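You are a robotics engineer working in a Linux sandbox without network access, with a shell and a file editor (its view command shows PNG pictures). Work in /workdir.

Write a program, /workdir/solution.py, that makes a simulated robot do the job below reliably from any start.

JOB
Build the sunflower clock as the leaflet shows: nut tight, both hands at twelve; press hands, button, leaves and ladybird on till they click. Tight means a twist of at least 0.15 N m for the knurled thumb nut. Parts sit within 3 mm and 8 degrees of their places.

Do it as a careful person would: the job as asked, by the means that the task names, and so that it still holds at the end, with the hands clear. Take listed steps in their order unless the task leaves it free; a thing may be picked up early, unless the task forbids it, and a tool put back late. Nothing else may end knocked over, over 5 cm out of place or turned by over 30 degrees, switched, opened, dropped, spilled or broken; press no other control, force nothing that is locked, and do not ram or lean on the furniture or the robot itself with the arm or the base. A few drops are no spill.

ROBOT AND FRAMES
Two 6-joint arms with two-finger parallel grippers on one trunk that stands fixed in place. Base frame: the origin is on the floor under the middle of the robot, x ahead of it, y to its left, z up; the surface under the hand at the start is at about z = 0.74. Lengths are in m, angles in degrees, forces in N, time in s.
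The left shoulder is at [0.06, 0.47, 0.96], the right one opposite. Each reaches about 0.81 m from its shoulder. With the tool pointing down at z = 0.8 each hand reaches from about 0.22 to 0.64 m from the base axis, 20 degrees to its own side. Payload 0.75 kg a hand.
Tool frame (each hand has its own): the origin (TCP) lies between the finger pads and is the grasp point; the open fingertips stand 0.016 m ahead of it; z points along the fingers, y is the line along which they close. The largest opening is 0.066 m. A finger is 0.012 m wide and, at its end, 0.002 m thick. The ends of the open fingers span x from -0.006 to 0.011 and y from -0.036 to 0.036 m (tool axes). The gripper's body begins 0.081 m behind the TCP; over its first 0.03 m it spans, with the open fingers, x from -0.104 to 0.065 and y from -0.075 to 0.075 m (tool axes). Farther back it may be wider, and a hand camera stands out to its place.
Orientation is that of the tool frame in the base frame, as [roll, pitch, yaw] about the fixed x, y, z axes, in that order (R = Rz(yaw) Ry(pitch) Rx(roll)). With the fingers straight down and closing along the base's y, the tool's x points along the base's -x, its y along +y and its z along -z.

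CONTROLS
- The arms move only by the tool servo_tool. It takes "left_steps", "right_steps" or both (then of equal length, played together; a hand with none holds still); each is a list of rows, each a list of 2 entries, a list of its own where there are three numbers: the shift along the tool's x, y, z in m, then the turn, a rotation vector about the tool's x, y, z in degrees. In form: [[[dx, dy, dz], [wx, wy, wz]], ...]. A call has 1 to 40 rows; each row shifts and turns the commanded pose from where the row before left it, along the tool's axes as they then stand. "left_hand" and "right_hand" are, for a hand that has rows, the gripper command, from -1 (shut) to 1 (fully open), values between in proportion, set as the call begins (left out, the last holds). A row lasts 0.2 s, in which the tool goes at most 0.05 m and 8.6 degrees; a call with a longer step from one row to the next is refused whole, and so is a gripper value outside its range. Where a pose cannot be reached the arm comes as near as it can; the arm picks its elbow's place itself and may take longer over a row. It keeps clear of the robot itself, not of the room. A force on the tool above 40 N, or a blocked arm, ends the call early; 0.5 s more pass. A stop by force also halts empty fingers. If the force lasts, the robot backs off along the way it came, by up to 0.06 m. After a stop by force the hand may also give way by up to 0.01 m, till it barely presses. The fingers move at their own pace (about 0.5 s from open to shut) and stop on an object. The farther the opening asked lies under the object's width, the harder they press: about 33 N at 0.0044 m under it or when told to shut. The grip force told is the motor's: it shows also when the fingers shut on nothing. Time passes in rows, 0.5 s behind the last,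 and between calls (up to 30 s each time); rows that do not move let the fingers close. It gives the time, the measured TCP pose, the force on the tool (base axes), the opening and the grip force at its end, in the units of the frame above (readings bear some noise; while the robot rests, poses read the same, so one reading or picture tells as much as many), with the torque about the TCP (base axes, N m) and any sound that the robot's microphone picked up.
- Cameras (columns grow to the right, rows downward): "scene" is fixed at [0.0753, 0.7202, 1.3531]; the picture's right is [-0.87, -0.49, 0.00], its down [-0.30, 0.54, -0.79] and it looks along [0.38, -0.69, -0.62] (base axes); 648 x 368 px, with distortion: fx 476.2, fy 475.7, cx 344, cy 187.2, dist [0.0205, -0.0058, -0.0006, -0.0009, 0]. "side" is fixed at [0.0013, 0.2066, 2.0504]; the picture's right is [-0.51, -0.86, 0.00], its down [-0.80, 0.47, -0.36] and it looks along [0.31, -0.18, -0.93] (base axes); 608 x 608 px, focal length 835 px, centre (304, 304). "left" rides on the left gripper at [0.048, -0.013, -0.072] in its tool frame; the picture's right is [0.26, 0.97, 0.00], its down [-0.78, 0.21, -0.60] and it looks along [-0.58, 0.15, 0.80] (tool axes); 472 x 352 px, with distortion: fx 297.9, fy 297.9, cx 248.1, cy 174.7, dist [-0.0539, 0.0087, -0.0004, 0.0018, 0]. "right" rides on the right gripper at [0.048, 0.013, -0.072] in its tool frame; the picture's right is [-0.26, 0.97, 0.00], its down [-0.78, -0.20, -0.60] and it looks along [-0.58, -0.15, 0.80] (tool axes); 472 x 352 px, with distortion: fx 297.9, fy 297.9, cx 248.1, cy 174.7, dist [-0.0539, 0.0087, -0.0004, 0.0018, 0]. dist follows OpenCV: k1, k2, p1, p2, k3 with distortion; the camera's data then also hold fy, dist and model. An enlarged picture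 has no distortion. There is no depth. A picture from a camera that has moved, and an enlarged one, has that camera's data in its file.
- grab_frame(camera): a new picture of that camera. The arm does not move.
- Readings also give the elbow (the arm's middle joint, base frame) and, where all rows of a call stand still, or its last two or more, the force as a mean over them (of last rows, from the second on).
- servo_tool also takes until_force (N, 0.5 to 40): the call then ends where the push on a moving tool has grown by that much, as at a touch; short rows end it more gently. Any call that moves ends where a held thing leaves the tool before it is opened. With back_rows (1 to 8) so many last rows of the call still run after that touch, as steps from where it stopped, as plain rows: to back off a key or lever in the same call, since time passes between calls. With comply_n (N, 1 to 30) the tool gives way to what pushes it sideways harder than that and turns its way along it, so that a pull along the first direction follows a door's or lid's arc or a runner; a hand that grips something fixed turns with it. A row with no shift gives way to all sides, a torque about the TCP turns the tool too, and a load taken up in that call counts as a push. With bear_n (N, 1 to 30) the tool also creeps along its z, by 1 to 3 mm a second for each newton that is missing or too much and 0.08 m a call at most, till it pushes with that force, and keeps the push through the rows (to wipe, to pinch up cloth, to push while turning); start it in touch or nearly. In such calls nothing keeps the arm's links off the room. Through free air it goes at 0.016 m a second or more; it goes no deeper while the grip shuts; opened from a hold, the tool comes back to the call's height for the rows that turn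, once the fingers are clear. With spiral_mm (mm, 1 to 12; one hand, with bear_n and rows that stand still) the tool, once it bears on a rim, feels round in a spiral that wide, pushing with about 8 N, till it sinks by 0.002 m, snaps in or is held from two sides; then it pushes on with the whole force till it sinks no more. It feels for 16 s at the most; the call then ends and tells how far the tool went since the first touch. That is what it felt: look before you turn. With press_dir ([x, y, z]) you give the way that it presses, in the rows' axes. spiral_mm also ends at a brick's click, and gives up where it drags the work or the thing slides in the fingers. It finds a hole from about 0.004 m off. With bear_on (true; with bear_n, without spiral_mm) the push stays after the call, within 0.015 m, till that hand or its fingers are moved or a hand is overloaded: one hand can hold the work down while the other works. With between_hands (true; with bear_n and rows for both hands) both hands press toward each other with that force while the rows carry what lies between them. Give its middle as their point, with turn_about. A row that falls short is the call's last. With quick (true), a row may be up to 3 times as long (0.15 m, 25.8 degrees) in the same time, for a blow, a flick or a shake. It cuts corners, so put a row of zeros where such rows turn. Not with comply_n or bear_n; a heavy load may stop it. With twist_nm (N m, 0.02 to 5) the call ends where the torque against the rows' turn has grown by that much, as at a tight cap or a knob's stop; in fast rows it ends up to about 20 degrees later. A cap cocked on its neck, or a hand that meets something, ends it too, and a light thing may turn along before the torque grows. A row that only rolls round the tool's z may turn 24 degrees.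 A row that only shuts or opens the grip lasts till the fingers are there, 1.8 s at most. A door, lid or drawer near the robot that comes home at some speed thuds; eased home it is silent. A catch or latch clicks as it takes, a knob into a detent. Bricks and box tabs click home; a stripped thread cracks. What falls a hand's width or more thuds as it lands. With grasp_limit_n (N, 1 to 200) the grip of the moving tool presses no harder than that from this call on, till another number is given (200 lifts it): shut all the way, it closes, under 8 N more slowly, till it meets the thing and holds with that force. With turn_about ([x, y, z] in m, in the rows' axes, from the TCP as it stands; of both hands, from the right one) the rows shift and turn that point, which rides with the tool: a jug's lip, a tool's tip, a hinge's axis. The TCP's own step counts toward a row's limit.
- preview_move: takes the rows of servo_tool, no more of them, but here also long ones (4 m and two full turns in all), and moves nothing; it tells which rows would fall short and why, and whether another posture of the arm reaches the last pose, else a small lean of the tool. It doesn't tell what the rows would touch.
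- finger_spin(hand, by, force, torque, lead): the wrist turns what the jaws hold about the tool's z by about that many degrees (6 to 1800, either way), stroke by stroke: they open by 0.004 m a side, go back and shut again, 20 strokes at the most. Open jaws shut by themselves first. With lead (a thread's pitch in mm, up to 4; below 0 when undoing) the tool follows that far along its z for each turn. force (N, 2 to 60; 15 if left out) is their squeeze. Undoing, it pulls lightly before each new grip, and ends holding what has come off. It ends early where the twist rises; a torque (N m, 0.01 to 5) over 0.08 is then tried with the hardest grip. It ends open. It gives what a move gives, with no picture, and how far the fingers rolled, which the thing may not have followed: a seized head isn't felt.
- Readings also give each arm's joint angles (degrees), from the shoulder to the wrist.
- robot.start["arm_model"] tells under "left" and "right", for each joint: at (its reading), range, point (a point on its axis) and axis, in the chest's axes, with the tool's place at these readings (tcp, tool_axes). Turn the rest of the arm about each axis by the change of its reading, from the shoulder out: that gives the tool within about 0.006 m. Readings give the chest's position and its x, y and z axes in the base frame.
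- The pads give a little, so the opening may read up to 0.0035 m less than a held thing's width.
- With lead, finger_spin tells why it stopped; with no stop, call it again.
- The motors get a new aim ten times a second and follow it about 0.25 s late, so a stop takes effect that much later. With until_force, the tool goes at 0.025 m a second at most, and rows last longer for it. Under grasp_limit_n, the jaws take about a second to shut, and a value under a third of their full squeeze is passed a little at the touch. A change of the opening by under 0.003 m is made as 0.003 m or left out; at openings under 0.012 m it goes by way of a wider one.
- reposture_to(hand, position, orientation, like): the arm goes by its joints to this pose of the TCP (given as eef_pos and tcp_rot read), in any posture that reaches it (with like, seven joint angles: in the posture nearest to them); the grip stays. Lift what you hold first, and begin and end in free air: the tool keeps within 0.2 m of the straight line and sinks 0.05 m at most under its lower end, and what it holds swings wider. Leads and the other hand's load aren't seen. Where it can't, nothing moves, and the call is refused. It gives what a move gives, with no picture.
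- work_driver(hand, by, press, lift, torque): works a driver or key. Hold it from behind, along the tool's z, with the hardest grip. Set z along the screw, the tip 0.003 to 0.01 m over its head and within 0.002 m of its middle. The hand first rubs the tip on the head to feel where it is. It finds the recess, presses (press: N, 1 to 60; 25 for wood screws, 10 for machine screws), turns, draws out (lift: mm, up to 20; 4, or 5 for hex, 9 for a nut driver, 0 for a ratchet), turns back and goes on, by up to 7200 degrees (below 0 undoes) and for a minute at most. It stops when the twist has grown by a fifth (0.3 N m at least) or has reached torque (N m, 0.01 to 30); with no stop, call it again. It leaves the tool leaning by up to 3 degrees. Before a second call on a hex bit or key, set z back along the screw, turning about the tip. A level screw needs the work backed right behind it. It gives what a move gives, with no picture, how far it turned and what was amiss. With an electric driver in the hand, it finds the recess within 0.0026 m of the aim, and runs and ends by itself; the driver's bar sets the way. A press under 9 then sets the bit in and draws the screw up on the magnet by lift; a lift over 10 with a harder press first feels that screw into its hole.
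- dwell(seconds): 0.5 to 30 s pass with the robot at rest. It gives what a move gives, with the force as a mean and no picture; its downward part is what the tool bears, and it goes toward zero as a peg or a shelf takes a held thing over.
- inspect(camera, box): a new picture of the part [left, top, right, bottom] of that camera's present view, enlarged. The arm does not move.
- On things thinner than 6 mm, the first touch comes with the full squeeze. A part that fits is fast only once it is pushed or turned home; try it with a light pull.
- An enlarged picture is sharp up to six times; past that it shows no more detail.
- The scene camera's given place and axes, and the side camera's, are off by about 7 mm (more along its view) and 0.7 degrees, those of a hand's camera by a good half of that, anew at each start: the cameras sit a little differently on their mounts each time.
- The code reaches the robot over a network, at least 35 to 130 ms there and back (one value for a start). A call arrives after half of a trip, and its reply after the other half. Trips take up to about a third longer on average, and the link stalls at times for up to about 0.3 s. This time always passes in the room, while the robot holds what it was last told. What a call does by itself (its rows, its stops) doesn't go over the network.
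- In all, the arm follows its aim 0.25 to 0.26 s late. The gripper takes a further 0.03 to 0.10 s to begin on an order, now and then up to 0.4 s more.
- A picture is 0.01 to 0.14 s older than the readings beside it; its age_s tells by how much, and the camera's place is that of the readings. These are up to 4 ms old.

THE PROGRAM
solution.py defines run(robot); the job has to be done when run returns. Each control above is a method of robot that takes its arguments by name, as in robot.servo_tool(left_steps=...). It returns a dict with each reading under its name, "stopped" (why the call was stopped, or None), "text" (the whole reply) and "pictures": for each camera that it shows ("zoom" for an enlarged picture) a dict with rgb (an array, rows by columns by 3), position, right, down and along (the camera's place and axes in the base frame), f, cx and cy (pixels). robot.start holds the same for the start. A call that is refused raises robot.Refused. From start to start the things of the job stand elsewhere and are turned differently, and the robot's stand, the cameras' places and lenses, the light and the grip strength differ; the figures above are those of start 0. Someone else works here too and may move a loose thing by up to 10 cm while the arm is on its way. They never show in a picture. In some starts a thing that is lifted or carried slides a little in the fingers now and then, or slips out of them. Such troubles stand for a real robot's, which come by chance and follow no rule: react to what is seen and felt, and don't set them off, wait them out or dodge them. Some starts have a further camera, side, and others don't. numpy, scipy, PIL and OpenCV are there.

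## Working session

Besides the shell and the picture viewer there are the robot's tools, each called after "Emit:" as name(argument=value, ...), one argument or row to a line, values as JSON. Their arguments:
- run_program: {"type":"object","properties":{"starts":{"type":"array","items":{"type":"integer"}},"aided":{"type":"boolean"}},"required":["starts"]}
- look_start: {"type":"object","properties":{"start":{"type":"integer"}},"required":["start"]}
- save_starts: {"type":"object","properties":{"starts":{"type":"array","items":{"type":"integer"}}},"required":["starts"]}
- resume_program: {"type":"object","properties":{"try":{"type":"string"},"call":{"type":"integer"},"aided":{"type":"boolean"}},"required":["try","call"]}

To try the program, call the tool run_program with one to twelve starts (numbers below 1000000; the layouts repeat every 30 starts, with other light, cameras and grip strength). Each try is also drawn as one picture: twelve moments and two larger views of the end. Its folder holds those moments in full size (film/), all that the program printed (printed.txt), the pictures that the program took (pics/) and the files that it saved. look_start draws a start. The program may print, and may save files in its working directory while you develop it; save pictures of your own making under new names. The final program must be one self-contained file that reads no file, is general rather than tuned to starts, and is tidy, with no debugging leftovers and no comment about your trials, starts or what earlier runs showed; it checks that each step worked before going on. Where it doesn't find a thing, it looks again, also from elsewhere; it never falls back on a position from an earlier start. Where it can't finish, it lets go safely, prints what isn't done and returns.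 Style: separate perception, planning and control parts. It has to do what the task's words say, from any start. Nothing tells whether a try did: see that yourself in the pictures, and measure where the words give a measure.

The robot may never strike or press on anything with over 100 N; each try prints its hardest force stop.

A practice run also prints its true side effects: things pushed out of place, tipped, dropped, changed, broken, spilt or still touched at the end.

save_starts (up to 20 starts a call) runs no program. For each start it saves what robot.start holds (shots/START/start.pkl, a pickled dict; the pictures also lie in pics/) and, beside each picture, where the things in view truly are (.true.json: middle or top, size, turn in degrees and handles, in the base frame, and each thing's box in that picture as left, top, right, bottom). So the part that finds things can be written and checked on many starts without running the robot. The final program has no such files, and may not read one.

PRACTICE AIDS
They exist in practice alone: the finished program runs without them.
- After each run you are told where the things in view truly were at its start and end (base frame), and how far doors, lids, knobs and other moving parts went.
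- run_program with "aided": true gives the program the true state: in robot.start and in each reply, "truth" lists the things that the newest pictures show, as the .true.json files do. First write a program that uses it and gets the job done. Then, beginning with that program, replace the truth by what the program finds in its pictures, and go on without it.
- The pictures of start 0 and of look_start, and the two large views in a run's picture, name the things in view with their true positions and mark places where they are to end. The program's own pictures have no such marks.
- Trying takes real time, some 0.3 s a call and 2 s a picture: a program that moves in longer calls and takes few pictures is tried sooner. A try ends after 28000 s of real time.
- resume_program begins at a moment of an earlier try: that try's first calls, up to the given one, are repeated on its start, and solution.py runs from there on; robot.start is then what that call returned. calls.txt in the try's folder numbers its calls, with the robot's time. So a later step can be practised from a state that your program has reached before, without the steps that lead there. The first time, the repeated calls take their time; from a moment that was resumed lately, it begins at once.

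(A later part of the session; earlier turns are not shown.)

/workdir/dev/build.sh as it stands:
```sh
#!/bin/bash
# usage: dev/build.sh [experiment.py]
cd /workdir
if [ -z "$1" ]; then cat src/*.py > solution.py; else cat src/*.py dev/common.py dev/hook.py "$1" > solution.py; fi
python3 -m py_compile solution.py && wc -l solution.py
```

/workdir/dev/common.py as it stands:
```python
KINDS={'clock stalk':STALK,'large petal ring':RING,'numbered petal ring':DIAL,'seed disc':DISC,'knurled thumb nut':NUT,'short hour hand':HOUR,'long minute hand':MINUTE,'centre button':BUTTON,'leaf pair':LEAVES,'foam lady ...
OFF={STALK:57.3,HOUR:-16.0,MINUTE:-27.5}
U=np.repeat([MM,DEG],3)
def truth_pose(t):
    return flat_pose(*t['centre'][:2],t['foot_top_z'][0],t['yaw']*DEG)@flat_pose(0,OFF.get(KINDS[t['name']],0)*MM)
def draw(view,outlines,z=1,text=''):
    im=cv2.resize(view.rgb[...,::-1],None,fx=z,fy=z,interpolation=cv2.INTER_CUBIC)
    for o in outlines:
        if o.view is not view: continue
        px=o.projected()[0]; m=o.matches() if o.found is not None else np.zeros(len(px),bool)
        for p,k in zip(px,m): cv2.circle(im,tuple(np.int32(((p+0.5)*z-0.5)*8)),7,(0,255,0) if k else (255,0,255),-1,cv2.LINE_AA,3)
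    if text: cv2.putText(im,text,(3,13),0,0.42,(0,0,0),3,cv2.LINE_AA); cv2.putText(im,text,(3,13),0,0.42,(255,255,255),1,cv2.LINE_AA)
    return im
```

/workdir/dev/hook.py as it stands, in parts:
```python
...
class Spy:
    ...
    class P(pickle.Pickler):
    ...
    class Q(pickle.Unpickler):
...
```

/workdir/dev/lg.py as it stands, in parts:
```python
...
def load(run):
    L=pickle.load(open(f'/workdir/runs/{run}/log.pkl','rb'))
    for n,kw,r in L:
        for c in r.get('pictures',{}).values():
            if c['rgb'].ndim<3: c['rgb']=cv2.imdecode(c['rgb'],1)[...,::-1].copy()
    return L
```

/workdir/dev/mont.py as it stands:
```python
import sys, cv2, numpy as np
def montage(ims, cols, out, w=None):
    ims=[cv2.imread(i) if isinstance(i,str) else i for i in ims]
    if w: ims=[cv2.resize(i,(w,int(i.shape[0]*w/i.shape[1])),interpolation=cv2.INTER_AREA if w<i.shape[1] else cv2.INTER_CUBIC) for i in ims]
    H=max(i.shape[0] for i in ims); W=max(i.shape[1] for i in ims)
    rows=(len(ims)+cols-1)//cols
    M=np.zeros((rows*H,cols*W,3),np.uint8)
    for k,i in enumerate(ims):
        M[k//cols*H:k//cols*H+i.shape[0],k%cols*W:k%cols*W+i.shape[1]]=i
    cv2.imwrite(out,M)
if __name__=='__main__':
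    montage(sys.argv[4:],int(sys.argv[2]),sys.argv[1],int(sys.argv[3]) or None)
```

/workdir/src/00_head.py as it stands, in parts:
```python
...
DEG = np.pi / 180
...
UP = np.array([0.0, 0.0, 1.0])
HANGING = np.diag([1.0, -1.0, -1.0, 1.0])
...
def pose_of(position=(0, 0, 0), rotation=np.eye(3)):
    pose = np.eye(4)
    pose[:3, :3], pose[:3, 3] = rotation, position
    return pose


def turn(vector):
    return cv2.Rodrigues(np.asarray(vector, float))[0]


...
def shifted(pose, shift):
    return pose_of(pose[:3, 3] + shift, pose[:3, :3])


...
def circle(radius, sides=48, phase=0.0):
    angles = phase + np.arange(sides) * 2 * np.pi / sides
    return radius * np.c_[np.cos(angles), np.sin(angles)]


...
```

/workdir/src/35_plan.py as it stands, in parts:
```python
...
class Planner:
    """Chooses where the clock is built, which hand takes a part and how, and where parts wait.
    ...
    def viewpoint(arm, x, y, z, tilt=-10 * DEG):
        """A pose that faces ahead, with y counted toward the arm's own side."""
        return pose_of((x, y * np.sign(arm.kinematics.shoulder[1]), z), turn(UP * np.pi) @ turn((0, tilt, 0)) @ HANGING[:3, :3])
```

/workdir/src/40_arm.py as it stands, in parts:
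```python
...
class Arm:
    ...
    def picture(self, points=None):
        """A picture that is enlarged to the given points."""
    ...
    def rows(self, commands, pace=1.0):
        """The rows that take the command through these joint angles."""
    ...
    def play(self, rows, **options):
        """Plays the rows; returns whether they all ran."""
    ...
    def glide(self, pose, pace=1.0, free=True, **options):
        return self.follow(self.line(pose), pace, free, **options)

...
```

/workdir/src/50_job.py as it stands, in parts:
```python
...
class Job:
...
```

```bash
cd /workdir; grep -v '  \. ' runs/013_start3/log.txt | head -32| cut -c1-150; grep -v '  \. ' runs/013_start8/log.txt | cut -c1-170 | sed -n '12,200p'
```

```text
[0] >> survey
[78]     clock stalk cert 0.92 [-1.47  1.32 -0.  ] 1.4 at 78 [0.373, 0.063, 0.787] [0.74, 0.835] tilt 0
[78]     large petal ring cert 0.87 [-4.9   0.57  0.  ] 1.1 at 78 [0.411, 0.26, 0.745] [0.74, 0.751] tilt 0
[78]     numbered petal ring cert 0.92 [ 0.41 -2.07  0.  ] -0.9 at 78 [0.491, -0.115, 0.745] [0.74, 0.751] tilt 0
[78]     seed disc cert 0.85 [-1.63  2.27  0.  ] 0.0 at 78 [0.554, 0.093, 0.746] [0.74, 0.752] tilt 0
[78]     knurled thumb nut cert 0.73 [ 2.62 -0.88 -0.  ] 0.0 at 78 [0.347, -0.049, 0.745] [0.74, 0.75] tilt 0
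[78]     short hour hand cert 0.93 [ 3.87  4.06 -0.  ] 0.9 at 78 [0.303, -0.127, 0.745] [0.74, 0.749] tilt 0
[78]     long minute hand cert 0.97 [0.4  1.09 0.  ] -1.2 at 78 [0.291, -0.206, 0.745] [0.74, 0.749] tilt 0
[78]    missing centre button
[78]     leaf pair cert 0.89 [-0.07  3.69  0.  ] 0.6 at 78 [0.238, 0.227, 0.746] [0.74, 0.752] tilt 0
[78]     foam ladybird cert 1.00 [-5.65 -1.74 -0.  ] 0.0 at 78 [0.302, 0.392, 0.749] [0.74, 0.758] tilt 0
[78] >> place_stalk
[78] >> relay thumb nut
[78] >> pick thumb nut right tilt 0 cost 1.5
[78] >> rest left
[87] grip error [-1.86  3.07 -0.64]
[89] grip error [-0.64 -4.05  0.68]
[91] grip error [ 0.41 -1.39  1.09]
[93] grip error [ 0.5  -0.84  1.21]
[94] gap 25.30 26
[95] hold [ 0.42 -0.05  1.62  0.51  0.1   0.17]
[97] hold [ 0.47  0.03  1.71  1.68 -0.98  0.77]
[97] >> put thumb nut right tilt 0 cost 1.5
[99] hold [ 0.58  0.02  1.54  2.1  -2.01  1.04]
[103] put [ 5.46 -1.27 -0.    0.   -0.   -1.12]
[103] >> pick stalk left tilt 0 cost 1.6
[103] >> rest right
[107] !! setback pick not seen
[107] !! setback place_stalk not seen
[107] Traceback (most recent call last):
  File "solution.py", line 1741, in run
    try: experiment(Spy(robot))
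[93] >> place_stalk
[93] >> relay hour hand
[93] >> pick hour hand right tilt 0 cost 0.8
[93] >> rest left
[102] grip error [-1.27 -0.52  0.2 ]
[104] grip error [ 1.95  1.95 -1.42]
[106] grip error [-0.53 -2.37  1.3 ]
[108] grip error [-0.27 -0.49 -1.55]
[109] gap 16.30 18
[110] hold [ 0.37  0.81 -2.44  0.44 -0.05  0.73]
[112] hold [ 0.45  0.99 -2.7   0.55 -0.18  0.77]
[112] >> put hour hand right tilt 0 cost 0.8
[114] hold [ 0.46  0.98 -2.75  0.66 -0.26  0.79]
[118] put [ 0.96 -0.87  0.    0.   -0.   -0.35]
[118] >> relay thumb nut
[118] >> pick thumb nut right tilt 0 cost 0.7
[118] >> rest left
[127] grip error [0.32 0.26 1.92]
[129] grip error [0.09 0.43 1.74]
[131] grip error [-0.25  0.9  -0.9 ]
[132] gap 25.30 26
[133] hold [-0.18 -0.18 -0.6  -0.05  0.22 -0.15]
[135] hold [-0.04 -0.16 -0.76 -0.11 -0.05 -0.12]
[135] >> put thumb nut right tilt 0 cost 0.7
[137] hold [-0.   -0.14 -0.88  0.51  0.03  0.05]
[141] put [ 2.94  1.33 -0.   -0.    0.   -0.68]
[141] >> pick stalk left tilt 0 cost 1.6
[141] >> rest right
[151] grip error [-0.31 -1.14  0.95]
[153] grip error [-0.58 -0.78  1.07]
[155] grip error [ 0.21 -0.93  0.96]
[157] grip error [ 0.66 -0.06  0.69]
[158] gap 28.30 30
[159] hold [-0.31  4.08 -0.82  0.22 -0.14 -0.25]
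[161] hold [-0.35  4.   -0.72  0.31 -0.05 -0.24]
[161] >> put stalk left tilt 0 cost 1.6
[163] hold [-0.54  4.84 -1.24  0.41  0.15 -0.35]
[167] put [ 1.35 -2.25  0.   -0.    0.   -0.27]
[167] >> build_in large petal ring
[167] >> mount large petal ring left tilt 0 cost 0.0
[167] >> pick large petal ring left tilt 0 cost 0.0
[167] >> rest right
[176] grip error [ 1.92 -0.26 -0.02]
[178] grip error [ 1.87 -0.22  0.16]
[180] grip error [2.78 0.44 1.22]
[182] grip error [1.99 0.44 0.25]
[183] gap 51.40 54
[184] hold [ 0.5   3.07 -1.21  0.58 -0.06 -1.17]
[186] hold [ 0.48  3.17 -1.27  0.59 -0.08 -1.18]
[194] offset True [-4.38  8.2  88.63 -1.34  1.45  1.5 ] height 110.63 stalk [308.26   2.19 740.  ] 0.04
[197] offset True [-4.96 -1.01 79.8  -0.01  0.88  0.36] height 101.80 stalk [308.35   2.44 740.  ] 0.08
[200] offset True [-1.94 -0.63 76.73  0.06  0.25 -0.1 ] height 98.73 stalk [308.74   2.64 740.  ] 0.09
[203] offset True [-1.58 -1.13 69.04 -0.16 -0.15  0.19] height 91.04 stalk [308.66   2.42 740.  ] 0.11
[206] offset True [-0.8  -0.36 25.59 -0.48 -0.26 -0.3 ] height 47.59 stalk [309.09   3.23 740.  ] 0.17
[209] offset True [ 0.36  1.1  24.92  0.17 -0.07 -0.19] height 46.92 stalk [309.23   3.84 740.  ] 0.46
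[212] offset True [ 0.17 -0.25 21.82  0.12  0.09 -0.2 ] height 43.82 stalk [309.15   3.86 740.  ] 0.60
[215] offset True [ 0.03 -0.31 15.61  0.45 -0.13  0.22] height 37.61 stalk [309.19   5.01 740.01] 0.58
[218] offset True [-0.04  0.43 -0.34 -0.12 -0.51  0.21] height 21.66 stalk [308.08   6.16 740.02] 0.61
[221] offset True [-0.12  1.12 -0.26  0.47  0.04  0.19] height 21.74 stalk [308.5    5.57 740.02] 0.58
[225] placed [-0.31  0.71  0.15  0.38  0.16  0.42]
[225]     clock stalk cert 0.84 [-0.83  0.54  0.01] -0.4 at 225 [0.3, 0.061, 0.787] [0.74, 0.835] tilt 0
[225]     large petal ring cert 0.95 [-0.46  0.14  0.16] -1.0 at 225 [0.309, 0.004, 0.767] [0.762, 0.773] tilt 0
[225] >> build_in numbered petal ring
[225] >> mount numbered petal ring right tilt 0 cost 2.4
[225] >> pick numbered petal ring right tilt 0 cost 2.4
[225] >> rest left
[235] grip error [-1.12  0.65 -9.4 ]
[237] grip error [-1.87  6.98 -9.68]
[239] grip error [-2.07  7.09 -9.92]
[241] grip error [ -0.94   0.74 -10.05]
[242] gap 29.90 51
[243] hold [ -2.5   -5.31 -10.02  -0.23   0.17   0.71]
[245] hold [ -2.5   -5.31 -10.02  -0.23   0.17   0.71]
[253] offset False [ 1.95  5.63 47.54  2.9  -0.85  2.17] height 80.14 stalk [307.89   4.61 740.01] 0.38
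[256] offset False [-0.45  0.98 77.82 -0.86  0.95  0.43] height 110.42 stalk [307.89   4.61 740.01] 0.38
[259] offset True [ 3.26  7.05 56.43  0.89 -0.25  1.09] height 89.03 stalk [307.62   4.93 740.01] 0.53
[262] offset True [ 3.29  5.5  56.65  0.22 -0.7   0.58] height 89.25 stalk [307.67   5.01 740.01] 0.55
[265] offset False [-2.95  4.22 61.88  0.75  0.45 -0.16] height 94.48 stalk [307.67   5.01 740.01] 0.55
[268] offset False [-0.61 -0.27 70.91 -0.3   0.36 -0.17] height 103.51 stalk [307.67   5.01 740.01] 0.55
[271] offset False [ 1.23 -0.65 58.07 -0.09 -0.24 -0.16] height 90.67 stalk [307.67   5.01 740.01] 0.55
[274] offset False [-0.9  -0.11 14.84  0.02  0.21 -0.17] height 47.44 stalk [307.67   5.01 740.01] 0.55
[277] offset False [ 1.08 -0.02 12.94 -0.01 -0.18 -0.19] height 45.54 stalk [307.67   5.01 740.01] 0.55
[280] offset False [ 0.31  0.96 11.74  0.31  0.02 -0.08] height 44.34 stalk [307.67   5.01 740.01] 0.55
[283] offset False [ 0.81  2.03 10.02  0.2   0.02 -0.06] height 42.62 stalk [307.67   5.01 740.01] 0.55
[286] offset False [ 1.83  0.04 12.09 -0.15 -0.31 -0.15] height 44.69 stalk [307.67   5.01 740.01] 0.55
[289] offset False [ 0.01 -0.22 12.51 -0.09 -0.01  0.27] height 45.11 stalk [307.67   5.01 740.01] 0.55
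[292] offset False [-1.07 -0.34 10.   -0.12  0.33 -0.03] height 42.60 stalk [307.67   5.01 740.01] 0.55
[295] offset False [-0.7   0.21  4.52  0.03  0.25 -0.04] height 37.12 stalk [307.67   5.01 740.01] 0.55
[298] offset False [-0.68  0.1   0.64 -0.06  0.28 -0.03] height 33.24 stalk [307.67   5.01 740.01] 0.55
[302] placed [-0.85 -0.16 -0.3  -0.01  0.31  0.03]
[302]     clock stalk cert 0.84 [-1.29  0.6   0.01] -0.8 at 302 [0.3, 0.061, 0.787] [0.74, 0.835] tilt 0
[302]     numbered petal ring cert 0.92 [-234.48  146.98   32.31] 1.2 at 302 [0.543, -0.142, 0.745] [0.74, 0.751] tilt 0
[302] >> build_in seed disc
[302] >> mount seed disc left tilt 0 cost 6.1
[302] >> pick seed disc left tilt 0 cost 6.1
[302] >> rest right
[313] grip error [  -4.21   15.05 -125.29]
[315] grip error [  -5.28   15.16 -129.48]
[317] grip error [  -6.18   15.41 -133.21]
[319] grip error [  -6.     15.29 -139.53]
[320] gap 0.00 56
[321] hold [  19.33    1.51 -139.75   -0.96   -0.92    5.65]
[323] hold [  20.33    0.76 -140.35   -1.07   -1.05    5.93]
[332] offset False [ 145.28 -177.39   25.85   -5.36   -0.37  -75.6 ] height 69.05 stalk [307.85   5.4  740.02] 0.55
[336] offset False [110.78 -33.86 -37.09   5.04  -4.17 -86.85] height 6.11 stalk [307.85   5.4  740.02] 0.55
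[339] offset False [110.87 -12.   -47.74   6.98  -3.27 -86.55] height -4.54 stalk [307.85   5.4  740.02] 0.55
[342] offset False [111.98   3.72 -55.78   8.67  -3.82 -86.52] height -12.58 stalk [307.85   5.4  740.02] 0.55
[345] offset False [110.75  23.77 -61.29  10.69  -3.76 -86.62] height -18.09 stalk [307.85   5.4  740.02] 0.55
[348] offset False [109.78  45.01 -67.97  12.53  -3.41 -86.39] height -24.77 stalk [307.85   5.4  740.02] 0.55
[351] offset False [110.63  64.48 -73.21  14.63  -3.43 -86.65] height -30.01 stalk [307.85   5.4  740.02] 0.55
[354] offset False [112.12  85.05 -78.66  16.71  -3.61 -86.62] height -35.46 stalk [307.85   5.4  740.02] 0.55
[357] offset False [116.03  94.29 -82.54  18.52  -3.21 -85.18] height -39.34 stalk [307.85   5.4  740.02] 0.55
[360] offset False [118.95 104.07 -85.6   20.48  -3.19 -84.19] height -42.40 stalk [307.85   5.4  740.02] 0.55
[363] offset False [125.06 113.35 -93.25  22.68  -3.11 -82.42] height -50.05 stalk [307.85   5.4  740.02] 0.55
[366] offset False [ 126.25  115.42 -100.28   22.98   -2.7   -82.  ] height -57.08 stalk [307.85   5.4  740.02] 0.55
[369] offset False [ 130.34  121.38 -105.87   24.68   -2.74  -80.26] height -62.67 stalk [307.85   5.4  740.02] 0.55
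[372] offset False [ 135.14  133.1  -108.19   26.89   -2.6   -79.01] height -64.99 stalk [307.85   5.4  740.02] 0.55
[375] offset False [ 138.41  141.18 -111.16   28.68   -2.51  -77.82] height -67.96 stalk [307.85   5.4  740.02] 0.55
[378] offset False [ 142.96  148.45 -111.9    31.06   -2.43  -76.36] height -68.70 stalk [307.85   5.4  740.02] 0.55
[381] offset False [ 146.92  156.62 -113.33   32.76   -2.19  -75.13] height -70.13 stalk [307.85   5.4  740.02] 0.55
[384] offset False [ 272.23  116.38 -103.82   39.76  -13.04  -63.11] height -60.62 stalk [307.85   5.4  740.02] 0.55
[387] offset False [ 287.29  115.13 -101.78   41.22  -14.33  -62.51] height -58.58 stalk [307.85   5.4  740.02] 0.55
[390] offset False [302.02 107.83 -99.64  41.79 -15.85 -61.85] height -56.44 stalk [307.85   5.4  740.02] 0.55
[393] offset False [313.66 101.76 -97.23  42.74 -17.14 -61.13] height -54.03 stalk [307.85   5.4  740.02] 0.55
[396] offset False [325.14  94.19 -96.1   43.08 -18.19 -60.27] height -52.90 stalk [307.85   5.4  740.02] 0.55
[399] offset False [347.07  81.5  -89.64  44.24 -20.62 -58.74] height -46.44 stalk [307.85   5.4  740.02] 0.55
[402] offset False [369.85  65.31 -83.01  45.06 -23.77 -57.46] height -39.81 stalk [307.85   5.4  740.02] 0.55
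[405] offset False [591.3  -59.95  75.49  54.16 -59.26 -34.13] height 118.69 stalk [307.85   5.4  740.02] 0.55
[408] offset False [592.69 -62.36  80.76  54.15 -60.13 -33.99] height 123.96 stalk [307.85   5.4  740.02] 0.55
[411] offset False [594.16 -66.63  88.59  54.03 -61.05 -34.  ] height 131.79 stalk [307.85   5.4  740.02] 0.55
[414] offset False [597.15 -69.31  88.98  53.62 -61.6  -33.95] height 132.18 stalk [307.85   5.4  740.02] 0.55
[417] offset False [599.69 -71.24  93.83  53.99 -62.42 -34.09] height 137.03 stalk [307.85   5.4  740.02] 0.55
[420] offset False [602.42 -74.79  97.44  53.66 -62.97 -34.13] height 140.64 stalk [307.85   5.4  740.02] 0.55
[423] offset False [605.15 -79.99 100.93  52.96 -63.71 -34.17] height 144.13 stalk [307.85   5.4  740.02] 0.55
[426] offset False [606.61 -82.35 104.7   52.84 -64.63 -34.02] height 147.90 stalk [307.85   5.4  740.02] 0.55
[429] offset False [609.61 -86.53 110.08  52.48 -65.21 -34.06] height 153.28 stalk [307.85   5.4  740.02] 0.55
[433] placed [609.97 -88.35 109.8   52.28 -65.21 -34.36]
[433]     clock stalk cert 0.84 [-1.11  1.    0.02] -0.4 at 433 [0.3, 0.061, 0.787] [0.74, 0.835] tilt 0
[433]     seed disc cert 0.88 [ 95.73 453.63 157.89] 0.0 at 433 [0.517, 0.086, 0.746] [0.74, 0.752] tilt 0
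[433] >> build_in thumb nut
[433] >> mount thumb nut right tilt 0 cost 0.0
[433] >> pick thumb nut right tilt 0 cost 0.0
[433] >> rest left
[444] grip error [-1.48 -1.83  0.99]
[446] grip error [-0.7  -1.26  1.11]
[448] grip error [-0.35 -2.15  1.15]
[450] grip error [-0.47 -2.03  1.21]
[451] gap 25.30 26
[452] hold [-0.38  0.38  1.2  -0.78  0.23 -0.91]
[454] hold [-0.31  0.34  1.2  -0.41 -1.88  0.41]
[463] offset False [ 0.96  1.03 60.02  1.78  1.52 -0.18] height 114.82 stalk [307.85   5.4  740.02] 0.55
[466] offset False [ 1.23  1.17 39.71  0.38  0.08  0.03] height 94.51 stalk [307.85   5.4  740.02] 0.55
[469] offset False [ 0.45  1.48 39.93  0.36  0.1   0.06] height 94.73 stalk [307.85   5.4  740.02] 0.55
[472] offset False [ 1.43 -0.78 38.56 -0.36 -0.13  0.13] height 93.36 stalk [307.85   5.4  740.02] 0.55
[475] offset False [ 1.31 -0.89 31.71 -0.46 -0.18  0.26] height 86.51 stalk [307.85   5.4  740.02] 0.55
[478] offset False [ 0.94 -0.56 27.57 -0.33 -0.1   0.06] height 82.37 stalk [307.85   5.4  740.02] 0.55
[481] offset False [ 0.86 -0.21 20.36 -0.11 -0.02 -0.06] height 75.16 stalk [307.85   5.4  740.02] 0.55
[484] offset False [ 1.1  -0.58 15.17 -0.1  -0.04 -0.05] height 69.97 stalk [307.85   5.4  740.02] 0.55
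[487] offset True [-0.04  0.48 13.57  0.54 -1.07  0.26] height 68.37 stalk [307.71   5.8  740.02] 0.44
[490] offset True [-0.56  1.04  8.13  1.09 -0.14  0.57] height 62.93 stalk [307.7    6.19 740.02] 0.45
[494] placed [-0.47  0.99  8.19  1.6   0.48  0.9 ]
[494]     clock stalk cert 0.84 [-0.21  5.2   0.03] -0.1 at 494 [0.3, 0.058, 0.787] [0.74, 0.835] tilt 0
[494]     knurled thumb nut cert 0.81 [0.03 3.01 2.01] 0.0 at 494 [0.307, 0.002, 0.806] [0.801, 0.811] tilt 0
```

View /workdir/runs/013_start8/film.png

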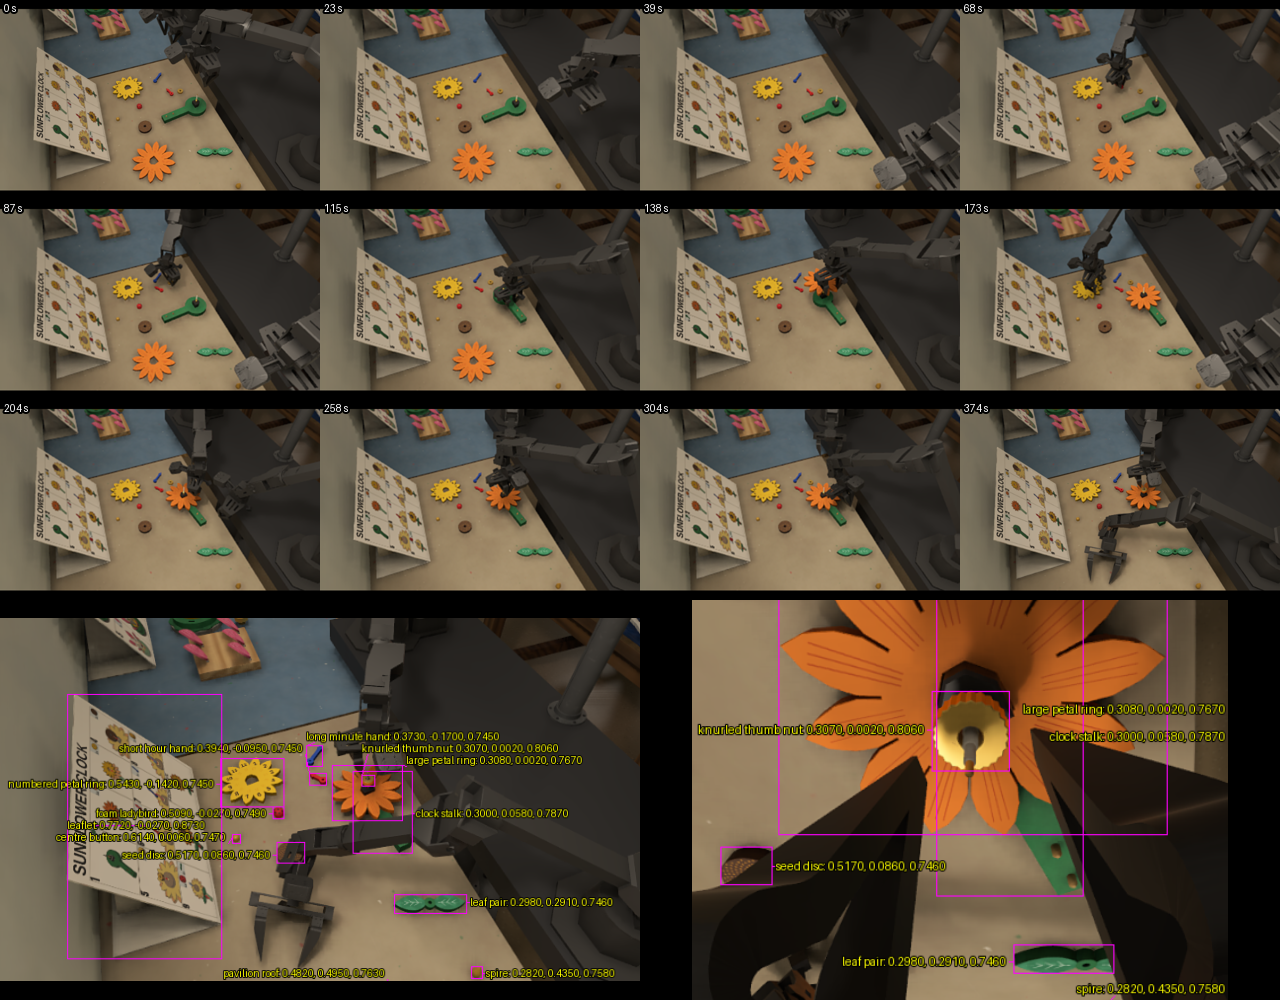

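```bash
cd /workdir; r=runs/013_start8; awk -F'[][]' '$2>=186 && $2<=226' $r/log.txt | grep '  \. ' | cut -c1-150;  awk -F'[][]' '$2>=302 && $2<=313' $r/log.txt | cut -c1-330; grep STOP $r/log.txt | cut -c1-400; python3 dev/mont.py tmp/a.png 2 0 $r/ov/0194* $r/ov/0203* $r/ov/0212* $r/ov/0225* $r/ov/0487* $r/ov/0494* $r/ov/0235* $r/ov/0176*
```

```text
[187]   . servo_ l 21  t 138.10 F [0.5, 0.5, 1.6]  M [0.11, 0.07, 0.03] gap 50.60  
[190]   . servo_ r 2 {'right_hand': 1.0} t 139.60 F [-0.1, 0.4, 0.4] [0.38, -0.2, -0.07] M [0.02, 0.08, -0.02] gap 65.90  
[191]   . servo_ r 22  t 144.60 F [1.3, 0.4, 3.8]  M [-0.06, 0.23, 0.0] gap 65.80  
[195]   . servo_ l 1  t 146.00 F [3.2, -5.2, -1.7]  M [0.08, 0.07, -0.02] gap 50.60  
[198]   . servo_ l 1  t 147.20 F [0.4, 0.2, 1.9]  M [0.1, 0.01, -0.02] gap 50.60  
[201]   . servo_ l 1  t 148.30 F [0.9, -0.7, 1.7]  M [0.15, 0.04, -0.01] gap 50.60  
[204]   . servo_ l 2  t 149.70 F [0.6, 0.5, 2.5]  M [0.12, 0.02, -0.02] gap 50.60  
[207]   . servo_ l 1  t 150.90 F [2.7, -3.1, -2.3]  M [0.06, 0.07, -0.01] gap 50.60  
[210]   . servo_ l 1  t 152.10 F [0.3, -0.6, 2.3]  M [0.08, 0.14, 0.01] gap 50.60  
[213]   . servo_ l 1  t 153.30 F [-1.7, 3.6, 0.8]  M [-0.02, -0.04, 0.0] gap 50.60  
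[216]   . servo_ l 1  t 154.50 F [-2.8, 5.1, 2.2]  M [-0.14, -0.03, 0.03] gap 50.60  
[219]   . servo_ l 1  t 155.70 F [0.9, -1.0, 9.3]  M [0.01, 0.29, -0.03] gap 50.60  
[222]   . servo_ l 2 {'left_hand': 0.88} t 157.90 F [-1.0, 0.6, 0.1] [0.09, -0.16, 0.44] M [-0.07, 0.03, 0.05] gap 61.60  
[223]   . servo_ l 2  t 158.80 F [0.6, 0.0, -3.8]  M [-0.12, -0.06, -0.01] gap 61.60  
[226]   . servo_ l 21  t 164.20 F [3.2, 1.1, 0.3]  M [0.06, -0.14, 0.01] gap 61.60  
[302] placed [-0.85 -0.16 -0.3  -0.01  0.31  0.03]
[302]     clock stalk cert 0.84 [-1.29  0.6   0.01] -0.8 at 302 [0.3, 0.061, 0.787] [0.74, 0.835] tilt 0
[302]     numbered petal ring cert 0.92 [-234.48  146.98   32.31] 1.2 at 302 [0.543, -0.142, 0.745] [0.74, 0.751] tilt 0
[302] >> build_in seed disc
[302] >> mount seed disc left tilt 0 cost 6.1
[302] >> pick seed disc left tilt 0 cost 6.1
[302] >> rest right
[303]   . servo_ r 22  t 217.70 F [2.7, -0.5, 1.7]  M [0.02, -0.12, -0.03] gap 58.90  stops so far: 1, the hardest at 40 N
[304]   . servo_ l 40  t 226.30 F [-1.9, 1.4, 0.9]  M [-0.09, -0.05, 0.03] gap 65.60  stops so far: 1, the hardest at 40 N
[305]   . servo_ l 6  t 227.10 F [-1.2, 2.4, 0.3]  M [-0.1, -0.05, -0.01] gap 65.60  left hand out of reach, approached as far as the arm can: row 1 (row 1: the arm is stretched; short by 0.006 m and 5.0 degrees) | stops so far: 1, the hardest at 40 N
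[306]   . servo_ l 2 {'left_hand': 1.0} t 228.00 F [-1.5, 0.9, 0.5] [-1.39, 1.38, 0.67] M [-0.09, -0.02, 0.01] gap 65.60  stops so far: 1, the hardest at 40 N
[308]   . servo_ l 6  t 228.90 F [-0.4, -0.7, -0.4]  M [-0.07, -0.08, 0.02] gap 65.60  left hand out of reach, approached as far as the arm can: row 1 (row 1: the arm is stretched; short by 0.019 m and 1.0 degrees) | stops so far: 1, the hardest at 40 N
[310]   . servo_ l 8  t 229.80 F [0.6, -0.7, -2.1]  M [-0.09, -0.1, 0.03] gap 65.60  left hand out of reach, approached as far as the arm can: row 1 (row 1: the arm is stretched; short by 0.021 m and 0.0 degrees) | stops so far: 1, the hardest at 40 N
[312]   . servo_ l 8  t 230.70 F [2.0, -2.3, -4.1]  M [-0.08, -0.11, 0.03] gap 65.60  left hand out of reach, approached as far as the arm can: row 1 (row 1: the arm is stretched; short by 0.028 m and 0.0 degrees) | stops so far: 1, the hardest at 40 N
[313] grip error [  -4.21   15.05 -125.29]
[242]   . servo_ r 2 {'right_hand': -1.0} t 178.30 F [-4.2, -3.2, 0.5] [-1.84, -2.25, 27.03] M [0.11, -0.09, 0.0] gap 29.90 STOP stopped in row 1 (right hand): the force on the tool passed its limit at 40 N (the readings are from after the stop); the commanded pose is now the measured one stops so far: 1, the hardest at 40 N | stopped in row 1 (right hand): the force on the tool passed its limit a
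```

View /workdir/tmp/a.png

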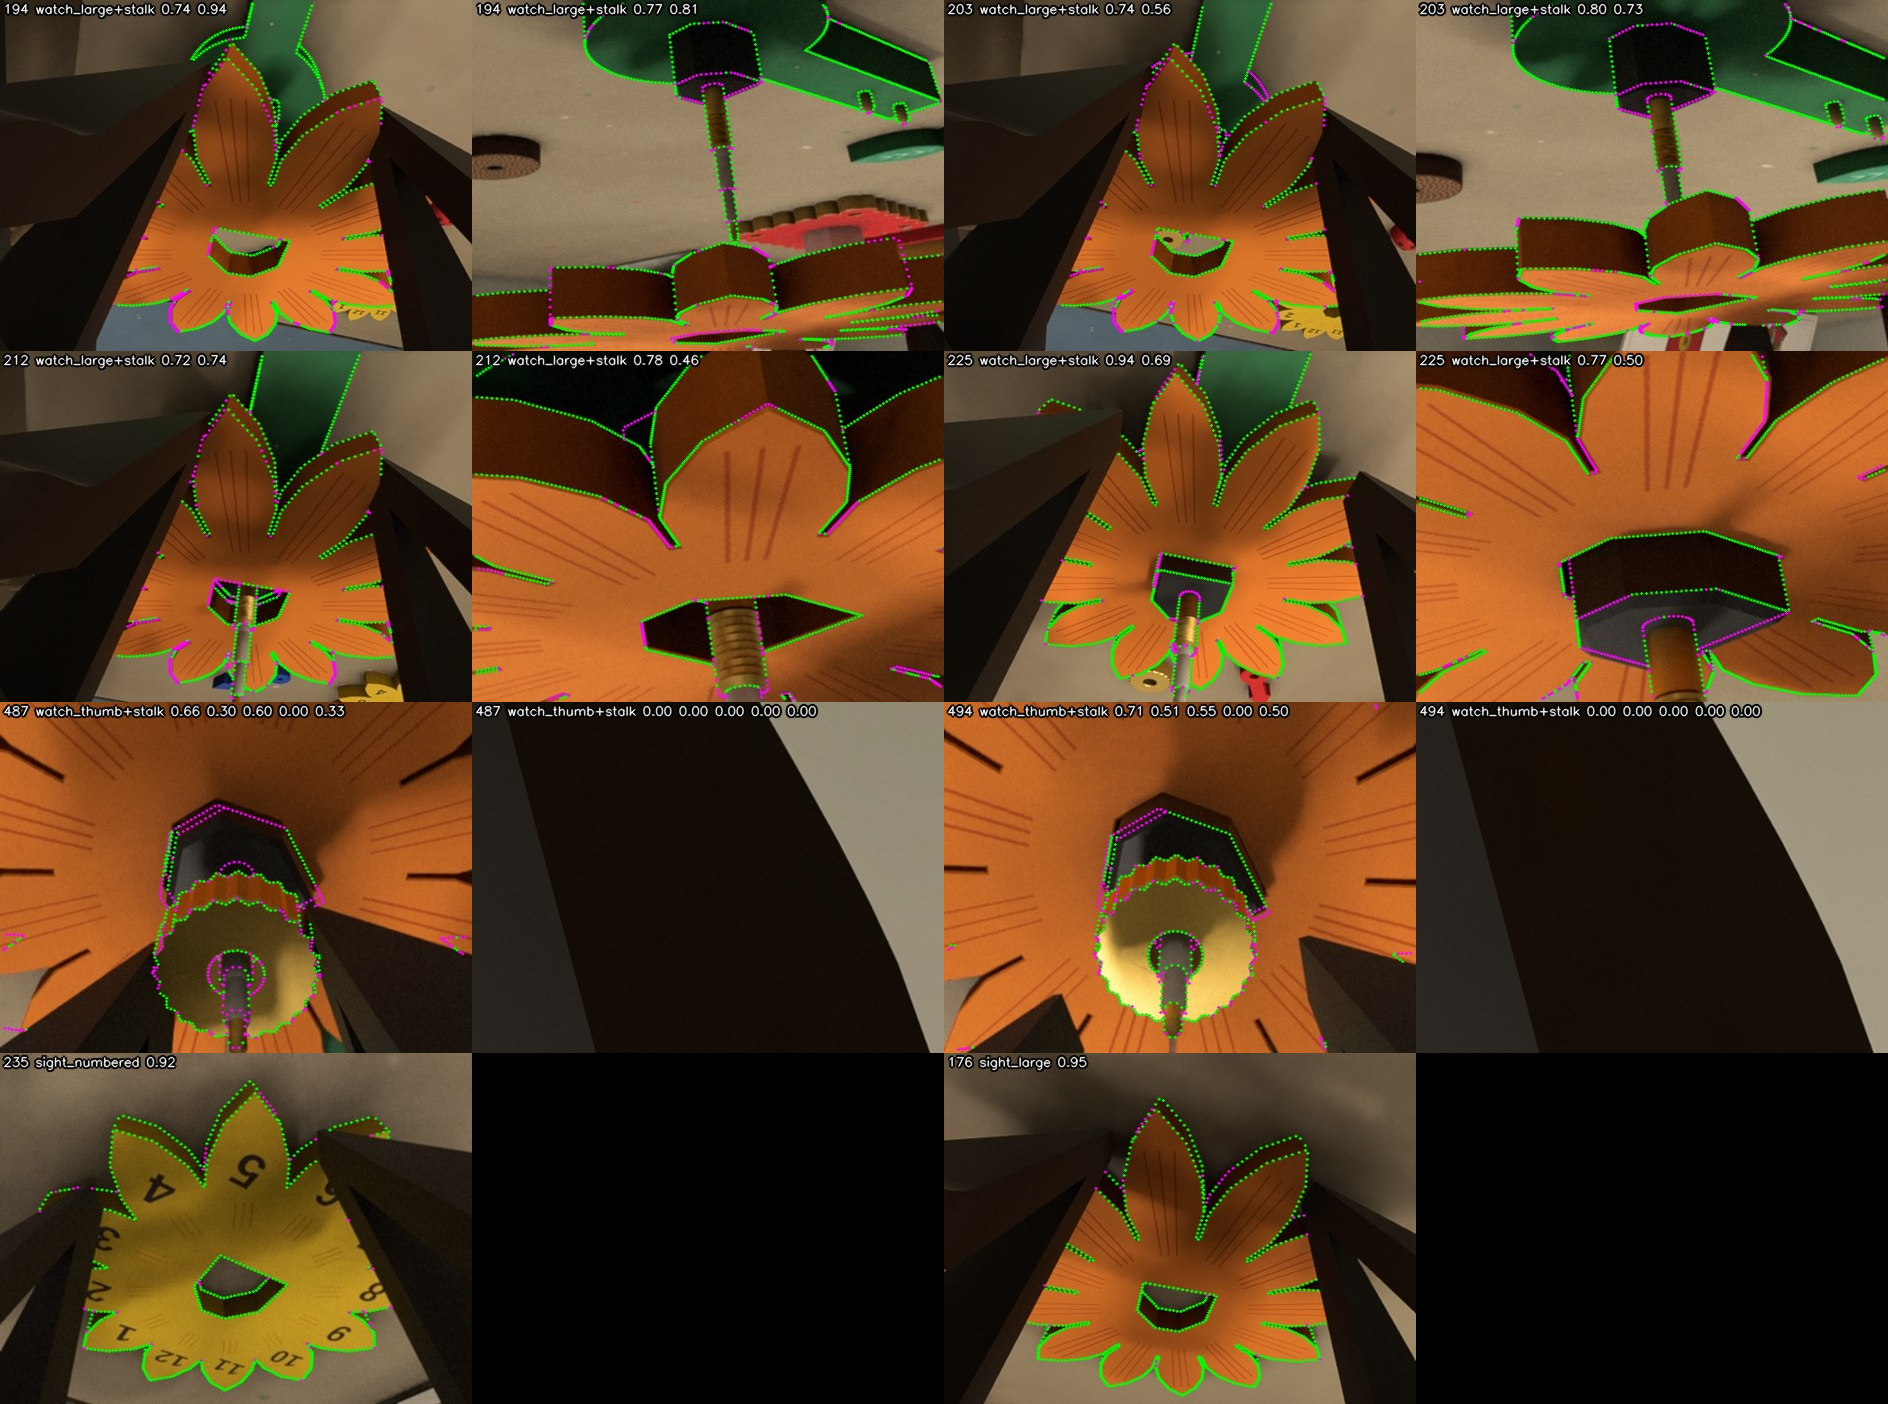

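```bash
cd /workdir; r=runs/013_start8;  python3 dev/mont.py tmp/a.png 3 0 $r/ov/015[579]* $r/ov/016[137]* $r/ov/018[246]*; awk -F'[][]' '$2>=150 && $2<=163' $r/log.txt | cut -c1-150
```

```text
[150]   . servo_ l 1  t 104.70 F [-1.1, 1.5, 1.6]  M [0.12, 0.09, 0.03] gap 48.00  
[151] grip error [-0.31 -1.14  0.95]
[152]   . servo_ l 1  t 105.60 F [0.5, -1.0, -1.8]  M [0.03, -0.01, -0.01] gap 48.00  
[153] grip error [-0.58 -0.78  1.07]
[154]   . servo_ l 1  t 106.50 F [0.7, -1.1, -1.0]  M [0.11, 0.12, 0.07] gap 48.00  
[155] grip error [ 0.21 -0.93  0.96]
[156]   . servo_ l 1  t 107.40 F [1.3, -2.7, -2.0]  M [0.12, 0.03, -0.02] gap 48.00  
[157] grip error [ 0.66 -0.06  0.69]
[158]   . servo_ l 2 {'left_hand': -1.0} t 108.70 F [2.9, -3.1, -0.5] [2.67, -3.22, -0.24] M [0.21, 0.27, -0.03] gap 28.30  
[158] gap 28.30 30
[159] hold [-0.31  4.08 -0.82  0.22 -0.14 -0.25]
[160]   . servo_ l 2  t 109.80 F [-0.2, -0.8, -3.5]  M [-0.12, -0.15, 0.0] gap 28.30  
[161] hold [-0.35  4.   -0.72  0.31 -0.05 -0.24]
[161] >> put stalk left tilt 0 cost 1.6
[162]   . servo_ l 20  t 114.70 F [-0.4, -0.3, 1.1]  M [0.18, 0.02, -0.05] gap 28.30  
[163] hold [-0.54  4.84 -1.24  0.41  0.15 -0.35]
```

View /workdir/tmp/a.png

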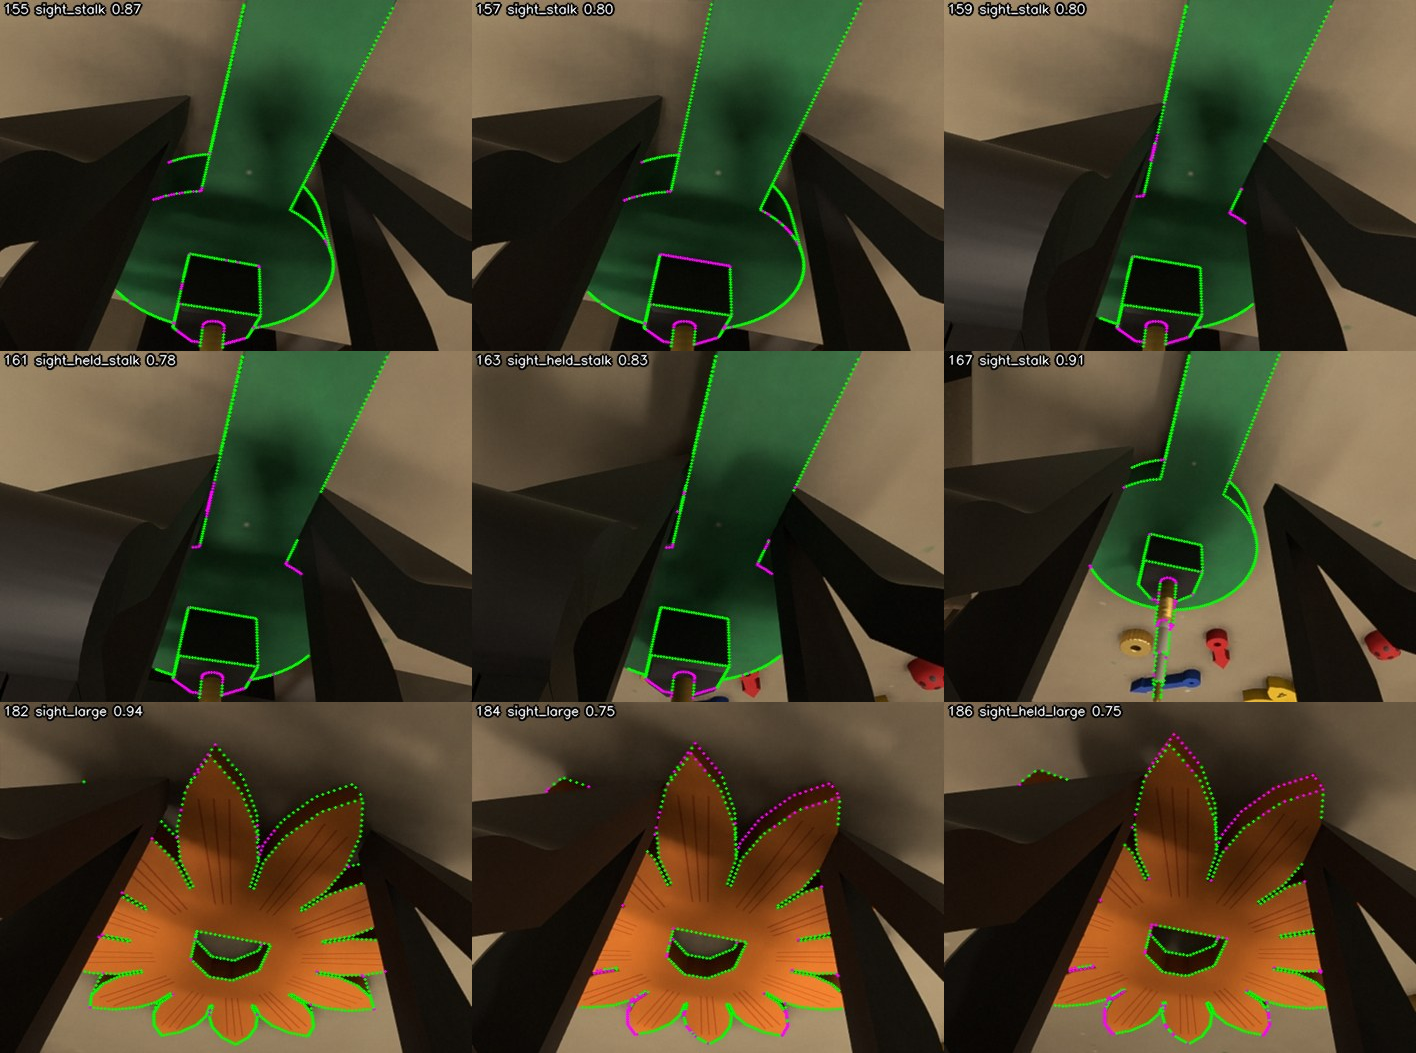

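```bash
cd /workdir; cat > dev/x2.py <<'E'
def experiment(robot):
    job = Job(robot); L, R = job.arms
    R.glide(Planner.viewpoint(R, *job.REST))
    L.glide(pose_of((0.31, 0.0, 0.93), turn(UP * 120 * DEG) @ HANGING[:3, :3])); L.glide(shifted(L.pose, -0.02 * UP))
    data = []
    def step(j, d):
        c = L.command.copy(); c[j] += d * DEG
        L.play(L.rows([c])); L.picture(); data.append((j, L.command.copy(), L.joints.copy()))
    for j, d in ((0, 0.04), (1, 0.1), (2, 0.1), (3, 0.08), (4, 0.08)):
        for s, n in ((1, 12), (-1, 20), (1, 16)):
            for k in range(n): step(j, s * d)
        pickle.dump(data, open('data.pkl', 'wb'))
E
dev/build.sh dev/x2.py
```

```text
1756 solution.py
```

Emit:
run_program(
  starts=[0,8],
  aided=true,
)

```text
start 0: the program ran to its end; ended at 240 s after 483 calls; force stops 0; side effects: none; picture: runs/014_start0/film.png
truly, at the start (base frame, m): clock stalk middle [0.336, 0.065, 0.787], turned -93.0 degrees; large petal ring middle [0.523, 0.279, 0.745], turned -100.0 degrees; numbered petal ring middle [0.485, -0.177, 0.745], turned 172.0 degrees; seed disc middle [0.336, 0.168, 0.746], turned -102.0 degrees; knurled thumb nut middle [0.376, -0.042, 0.745], turned 170.0 degrees; short hour hand middle [0.286, -0.139, 0.745], turned 30.0 degrees; long minute hand middle [0.371, -0.207, 0.745], turned -9.0 degrees; centre button middle [0.248, -0.061, 0.747], turned 34.0 degrees; leaf pair middle [0.318, 0.29, 0.746], turned -66.0 degrees; foam ladybird middle [0.263, 0.183, 0.749], turned -142.0 degrees; spire middle [0.282, 0.435, 0.758], turned -90.0 degrees
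truly, at the end (base frame, m): clock stalk middle [0.336, 0.065, 0.787], turned -93.0 degrees; large petal ring middle [0.523, 0.279, 0.745], turned -100.0 degrees; numbered petal ring middle [0.485, -0.177, 0.745], turned 172.0 degrees; seed disc middle [0.336, 0.168, 0.746], turned -102.0 degrees; knurled thumb nut middle [0.376, -0.042, 0.745], turned 170.0 degrees; short hour hand middle [0.286, -0.139, 0.745], turned 30.0 degrees; long minute hand middle [0.371, -0.207, 0.745], turned -9.0 degrees; centre button middle [0.248, -0.061, 0.747], turned 34.0 degrees; leaf pair middle [0.318, 0.29, 0.746], turned -66.0 degrees; foam ladybird middle [0.263, 0.183, 0.749], turned -142.0 degrees; lotus petal middle [0.458, -0.599, 0.788], turned -90.0 degrees; lotus petal middle [0.458, -0.675, 0.788], turned -90.0 degrees; lotus petal middle [0.458, -0.751, 0.788], turned -90.0 degrees; petal rack middle [0.497, -0.675, 0.753], turned -90.0 degrees; lotus petal middle [0.578, -0.633, 0.788], turned -90.0 degrees; lotus petal middle [0.578, -0.717, 0.788], turned -90.0 degrees
calls 483 real 166 cpu 4

start 8: the program ran to its end; ended at 204 s after 483 calls; force stops 0; side effects: none; picture: runs/014_start8/film.png
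truly, at the start (base frame, m): clock stalk middle [0.333, 0.072, 0.787], turned 96.0 degrees; large petal ring middle [0.53, 0.242, 0.745], turned -72.0 degrees; numbered petal ring middle [0.531, -0.153, 0.745], turned -174.0 degrees; seed disc middle [0.517, 0.086, 0.746], turned 32.0 degrees; knurled thumb nut middle [0.303, -0.045, 0.745], turned 1.0 degrees; short hour hand middle [0.352, -0.06, 0.745], turned -163.0 degrees; long minute hand middle [0.373, -0.17, 0.745], turned 132.0 degrees; centre button middle [0.614, 0.006, 0.747], turned 47.0 degrees; leaf pair middle [0.298, 0.291, 0.746], turned -29.0 degrees; foam ladybird middle [0.509, -0.027, 0.749], turned -62.0 degrees; spire middle [0.282, 0.435, 0.758], turned -90.0 degrees; onion dome middle [0.332, 0.505, 0.77], turned -90.0 degrees
truly, at the end (base frame, m): clock stalk middle [0.333, 0.072, 0.787], turned 96.0 degrees; large petal ring middle [0.53, 0.242, 0.745], turned -72.0 degrees; numbered petal ring middle [0.531, -0.153, 0.745], turned -174.0 degrees; seed disc middle [0.517, 0.086, 0.746], turned 32.0 degrees; knurled thumb nut middle [0.303, -0.045, 0.745], turned 1.0 degrees; short hour hand middle [0.352, -0.06, 0.745], turned -163.0 degrees; long minute hand middle [0.373, -0.17, 0.745], turned 132.0 degrees; centre button middle [0.614, 0.006, 0.747], turned 47.0 degrees; leaf pair middle [0.298, 0.291, 0.746], turned -29.0 degrees; foam ladybird middle [0.509, -0.027, 0.749], turned -62.0 degrees; lotus petal middle [0.458, -0.599, 0.788], turned -90.0 degrees; lotus petal middle [0.458, -0.675, 0.788], turned -90.0 degrees; lotus petal middle [0.458, -0.751, 0.788], turned -90.0 degrees; petal rack middle [0.497, -0.675, 0.753], turned -90.0 degrees; lotus petal middle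 [0.578, -0.633, 0.788], turned -90.0 degrees; lotus petal middle [0.578, -0.717, 0.788], turned -90.0 degrees
calls 483 real 157 cpu 4
```

```bash
cd /workdir; cat > dev/plot.py <<'E'
import numpy as np, cv2
PAL=[(0,0,200),(0,150,0),(200,0,0),(0,150,200),(160,0,160),(150,150,0),(0,0,0)]
def plot(series,title='',size=(380,280),lines=True):
    im=np.full((size[1],size[0],3),255,np.uint8); P=np.vstack([np.c_[x,y] for x,y in series]); lo,hi=P.min(0),P.max(0); hi=np.where(hi>lo,hi,lo+1)
    f=lambda x,y: np.int32(np.c_[40+(np.array(x)-lo[0])/(hi[0]-lo[0])*(size[0]-50),size[1]-20-(np.array(y)-lo[1])/(hi[1]-lo[1])*(size[1]-40)])
    if lo[1]<0<hi[1]: cv2.polylines(im,[f([lo[0],hi[0]],[0,0])],False,(200,200,200))
    if lo[0]<0<hi[0]: cv2.polylines(im,[f([0,0],[lo[1],hi[1]])],False,(200,200,200))
    for (x,y),c in zip(series,PAL*9):
        p=f(x,y)
        if lines: cv2.polylines(im,[p],False,c,1,cv2.LINE_AA)
        for q in p: cv2.circle(im,tuple(q),2,c,-1)
    t=lambda s,p: cv2.putText(im,s,p,0,0.38,(0,0,0),1,cv2.LINE_AA)
    t(title,(60,12)); t(f'{hi[1]:.2f}',(0,24)); t(f'{lo[1]:.2f}',(0,size[1]-20)); t(f'{lo[0]:.2f}',(36,size[1]-4)); t(f'{hi[0]:.2f}',(size[0]-44,size[1]-4))
    return im
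E
cat > tmp/f1.py <<'E'
import sys,pickle; sys.path.insert(0,'/workdir/dev')
from plot import *; from mont import montage
ims=[]
for s in (0,8):
    D=pickle.load(open(f'/workdir/runs/014_start{s}/data.pkl','rb')); J=np.array([d[0] for d in D]); C=np.degrees([d[1] for d in D]); Q=np.degrees([d[2] for d in D])
    for j in range(5):
        m=J==j; c0=C[m][0,j]; ims.append(plot([(C[m][:,j]-c0,Q[m][:,j]-c0)],f'start {s} joint {j}'))
    for j in range(5): ims.append(plot([(np.arange(len(D)),Q[:,j]-C[:,j])],f'q-c joint {j}'))
montage(ims,5,'/workdir/tmp/a.png')
E
python3 tmp/f1.py
```

```text
(no output)
```

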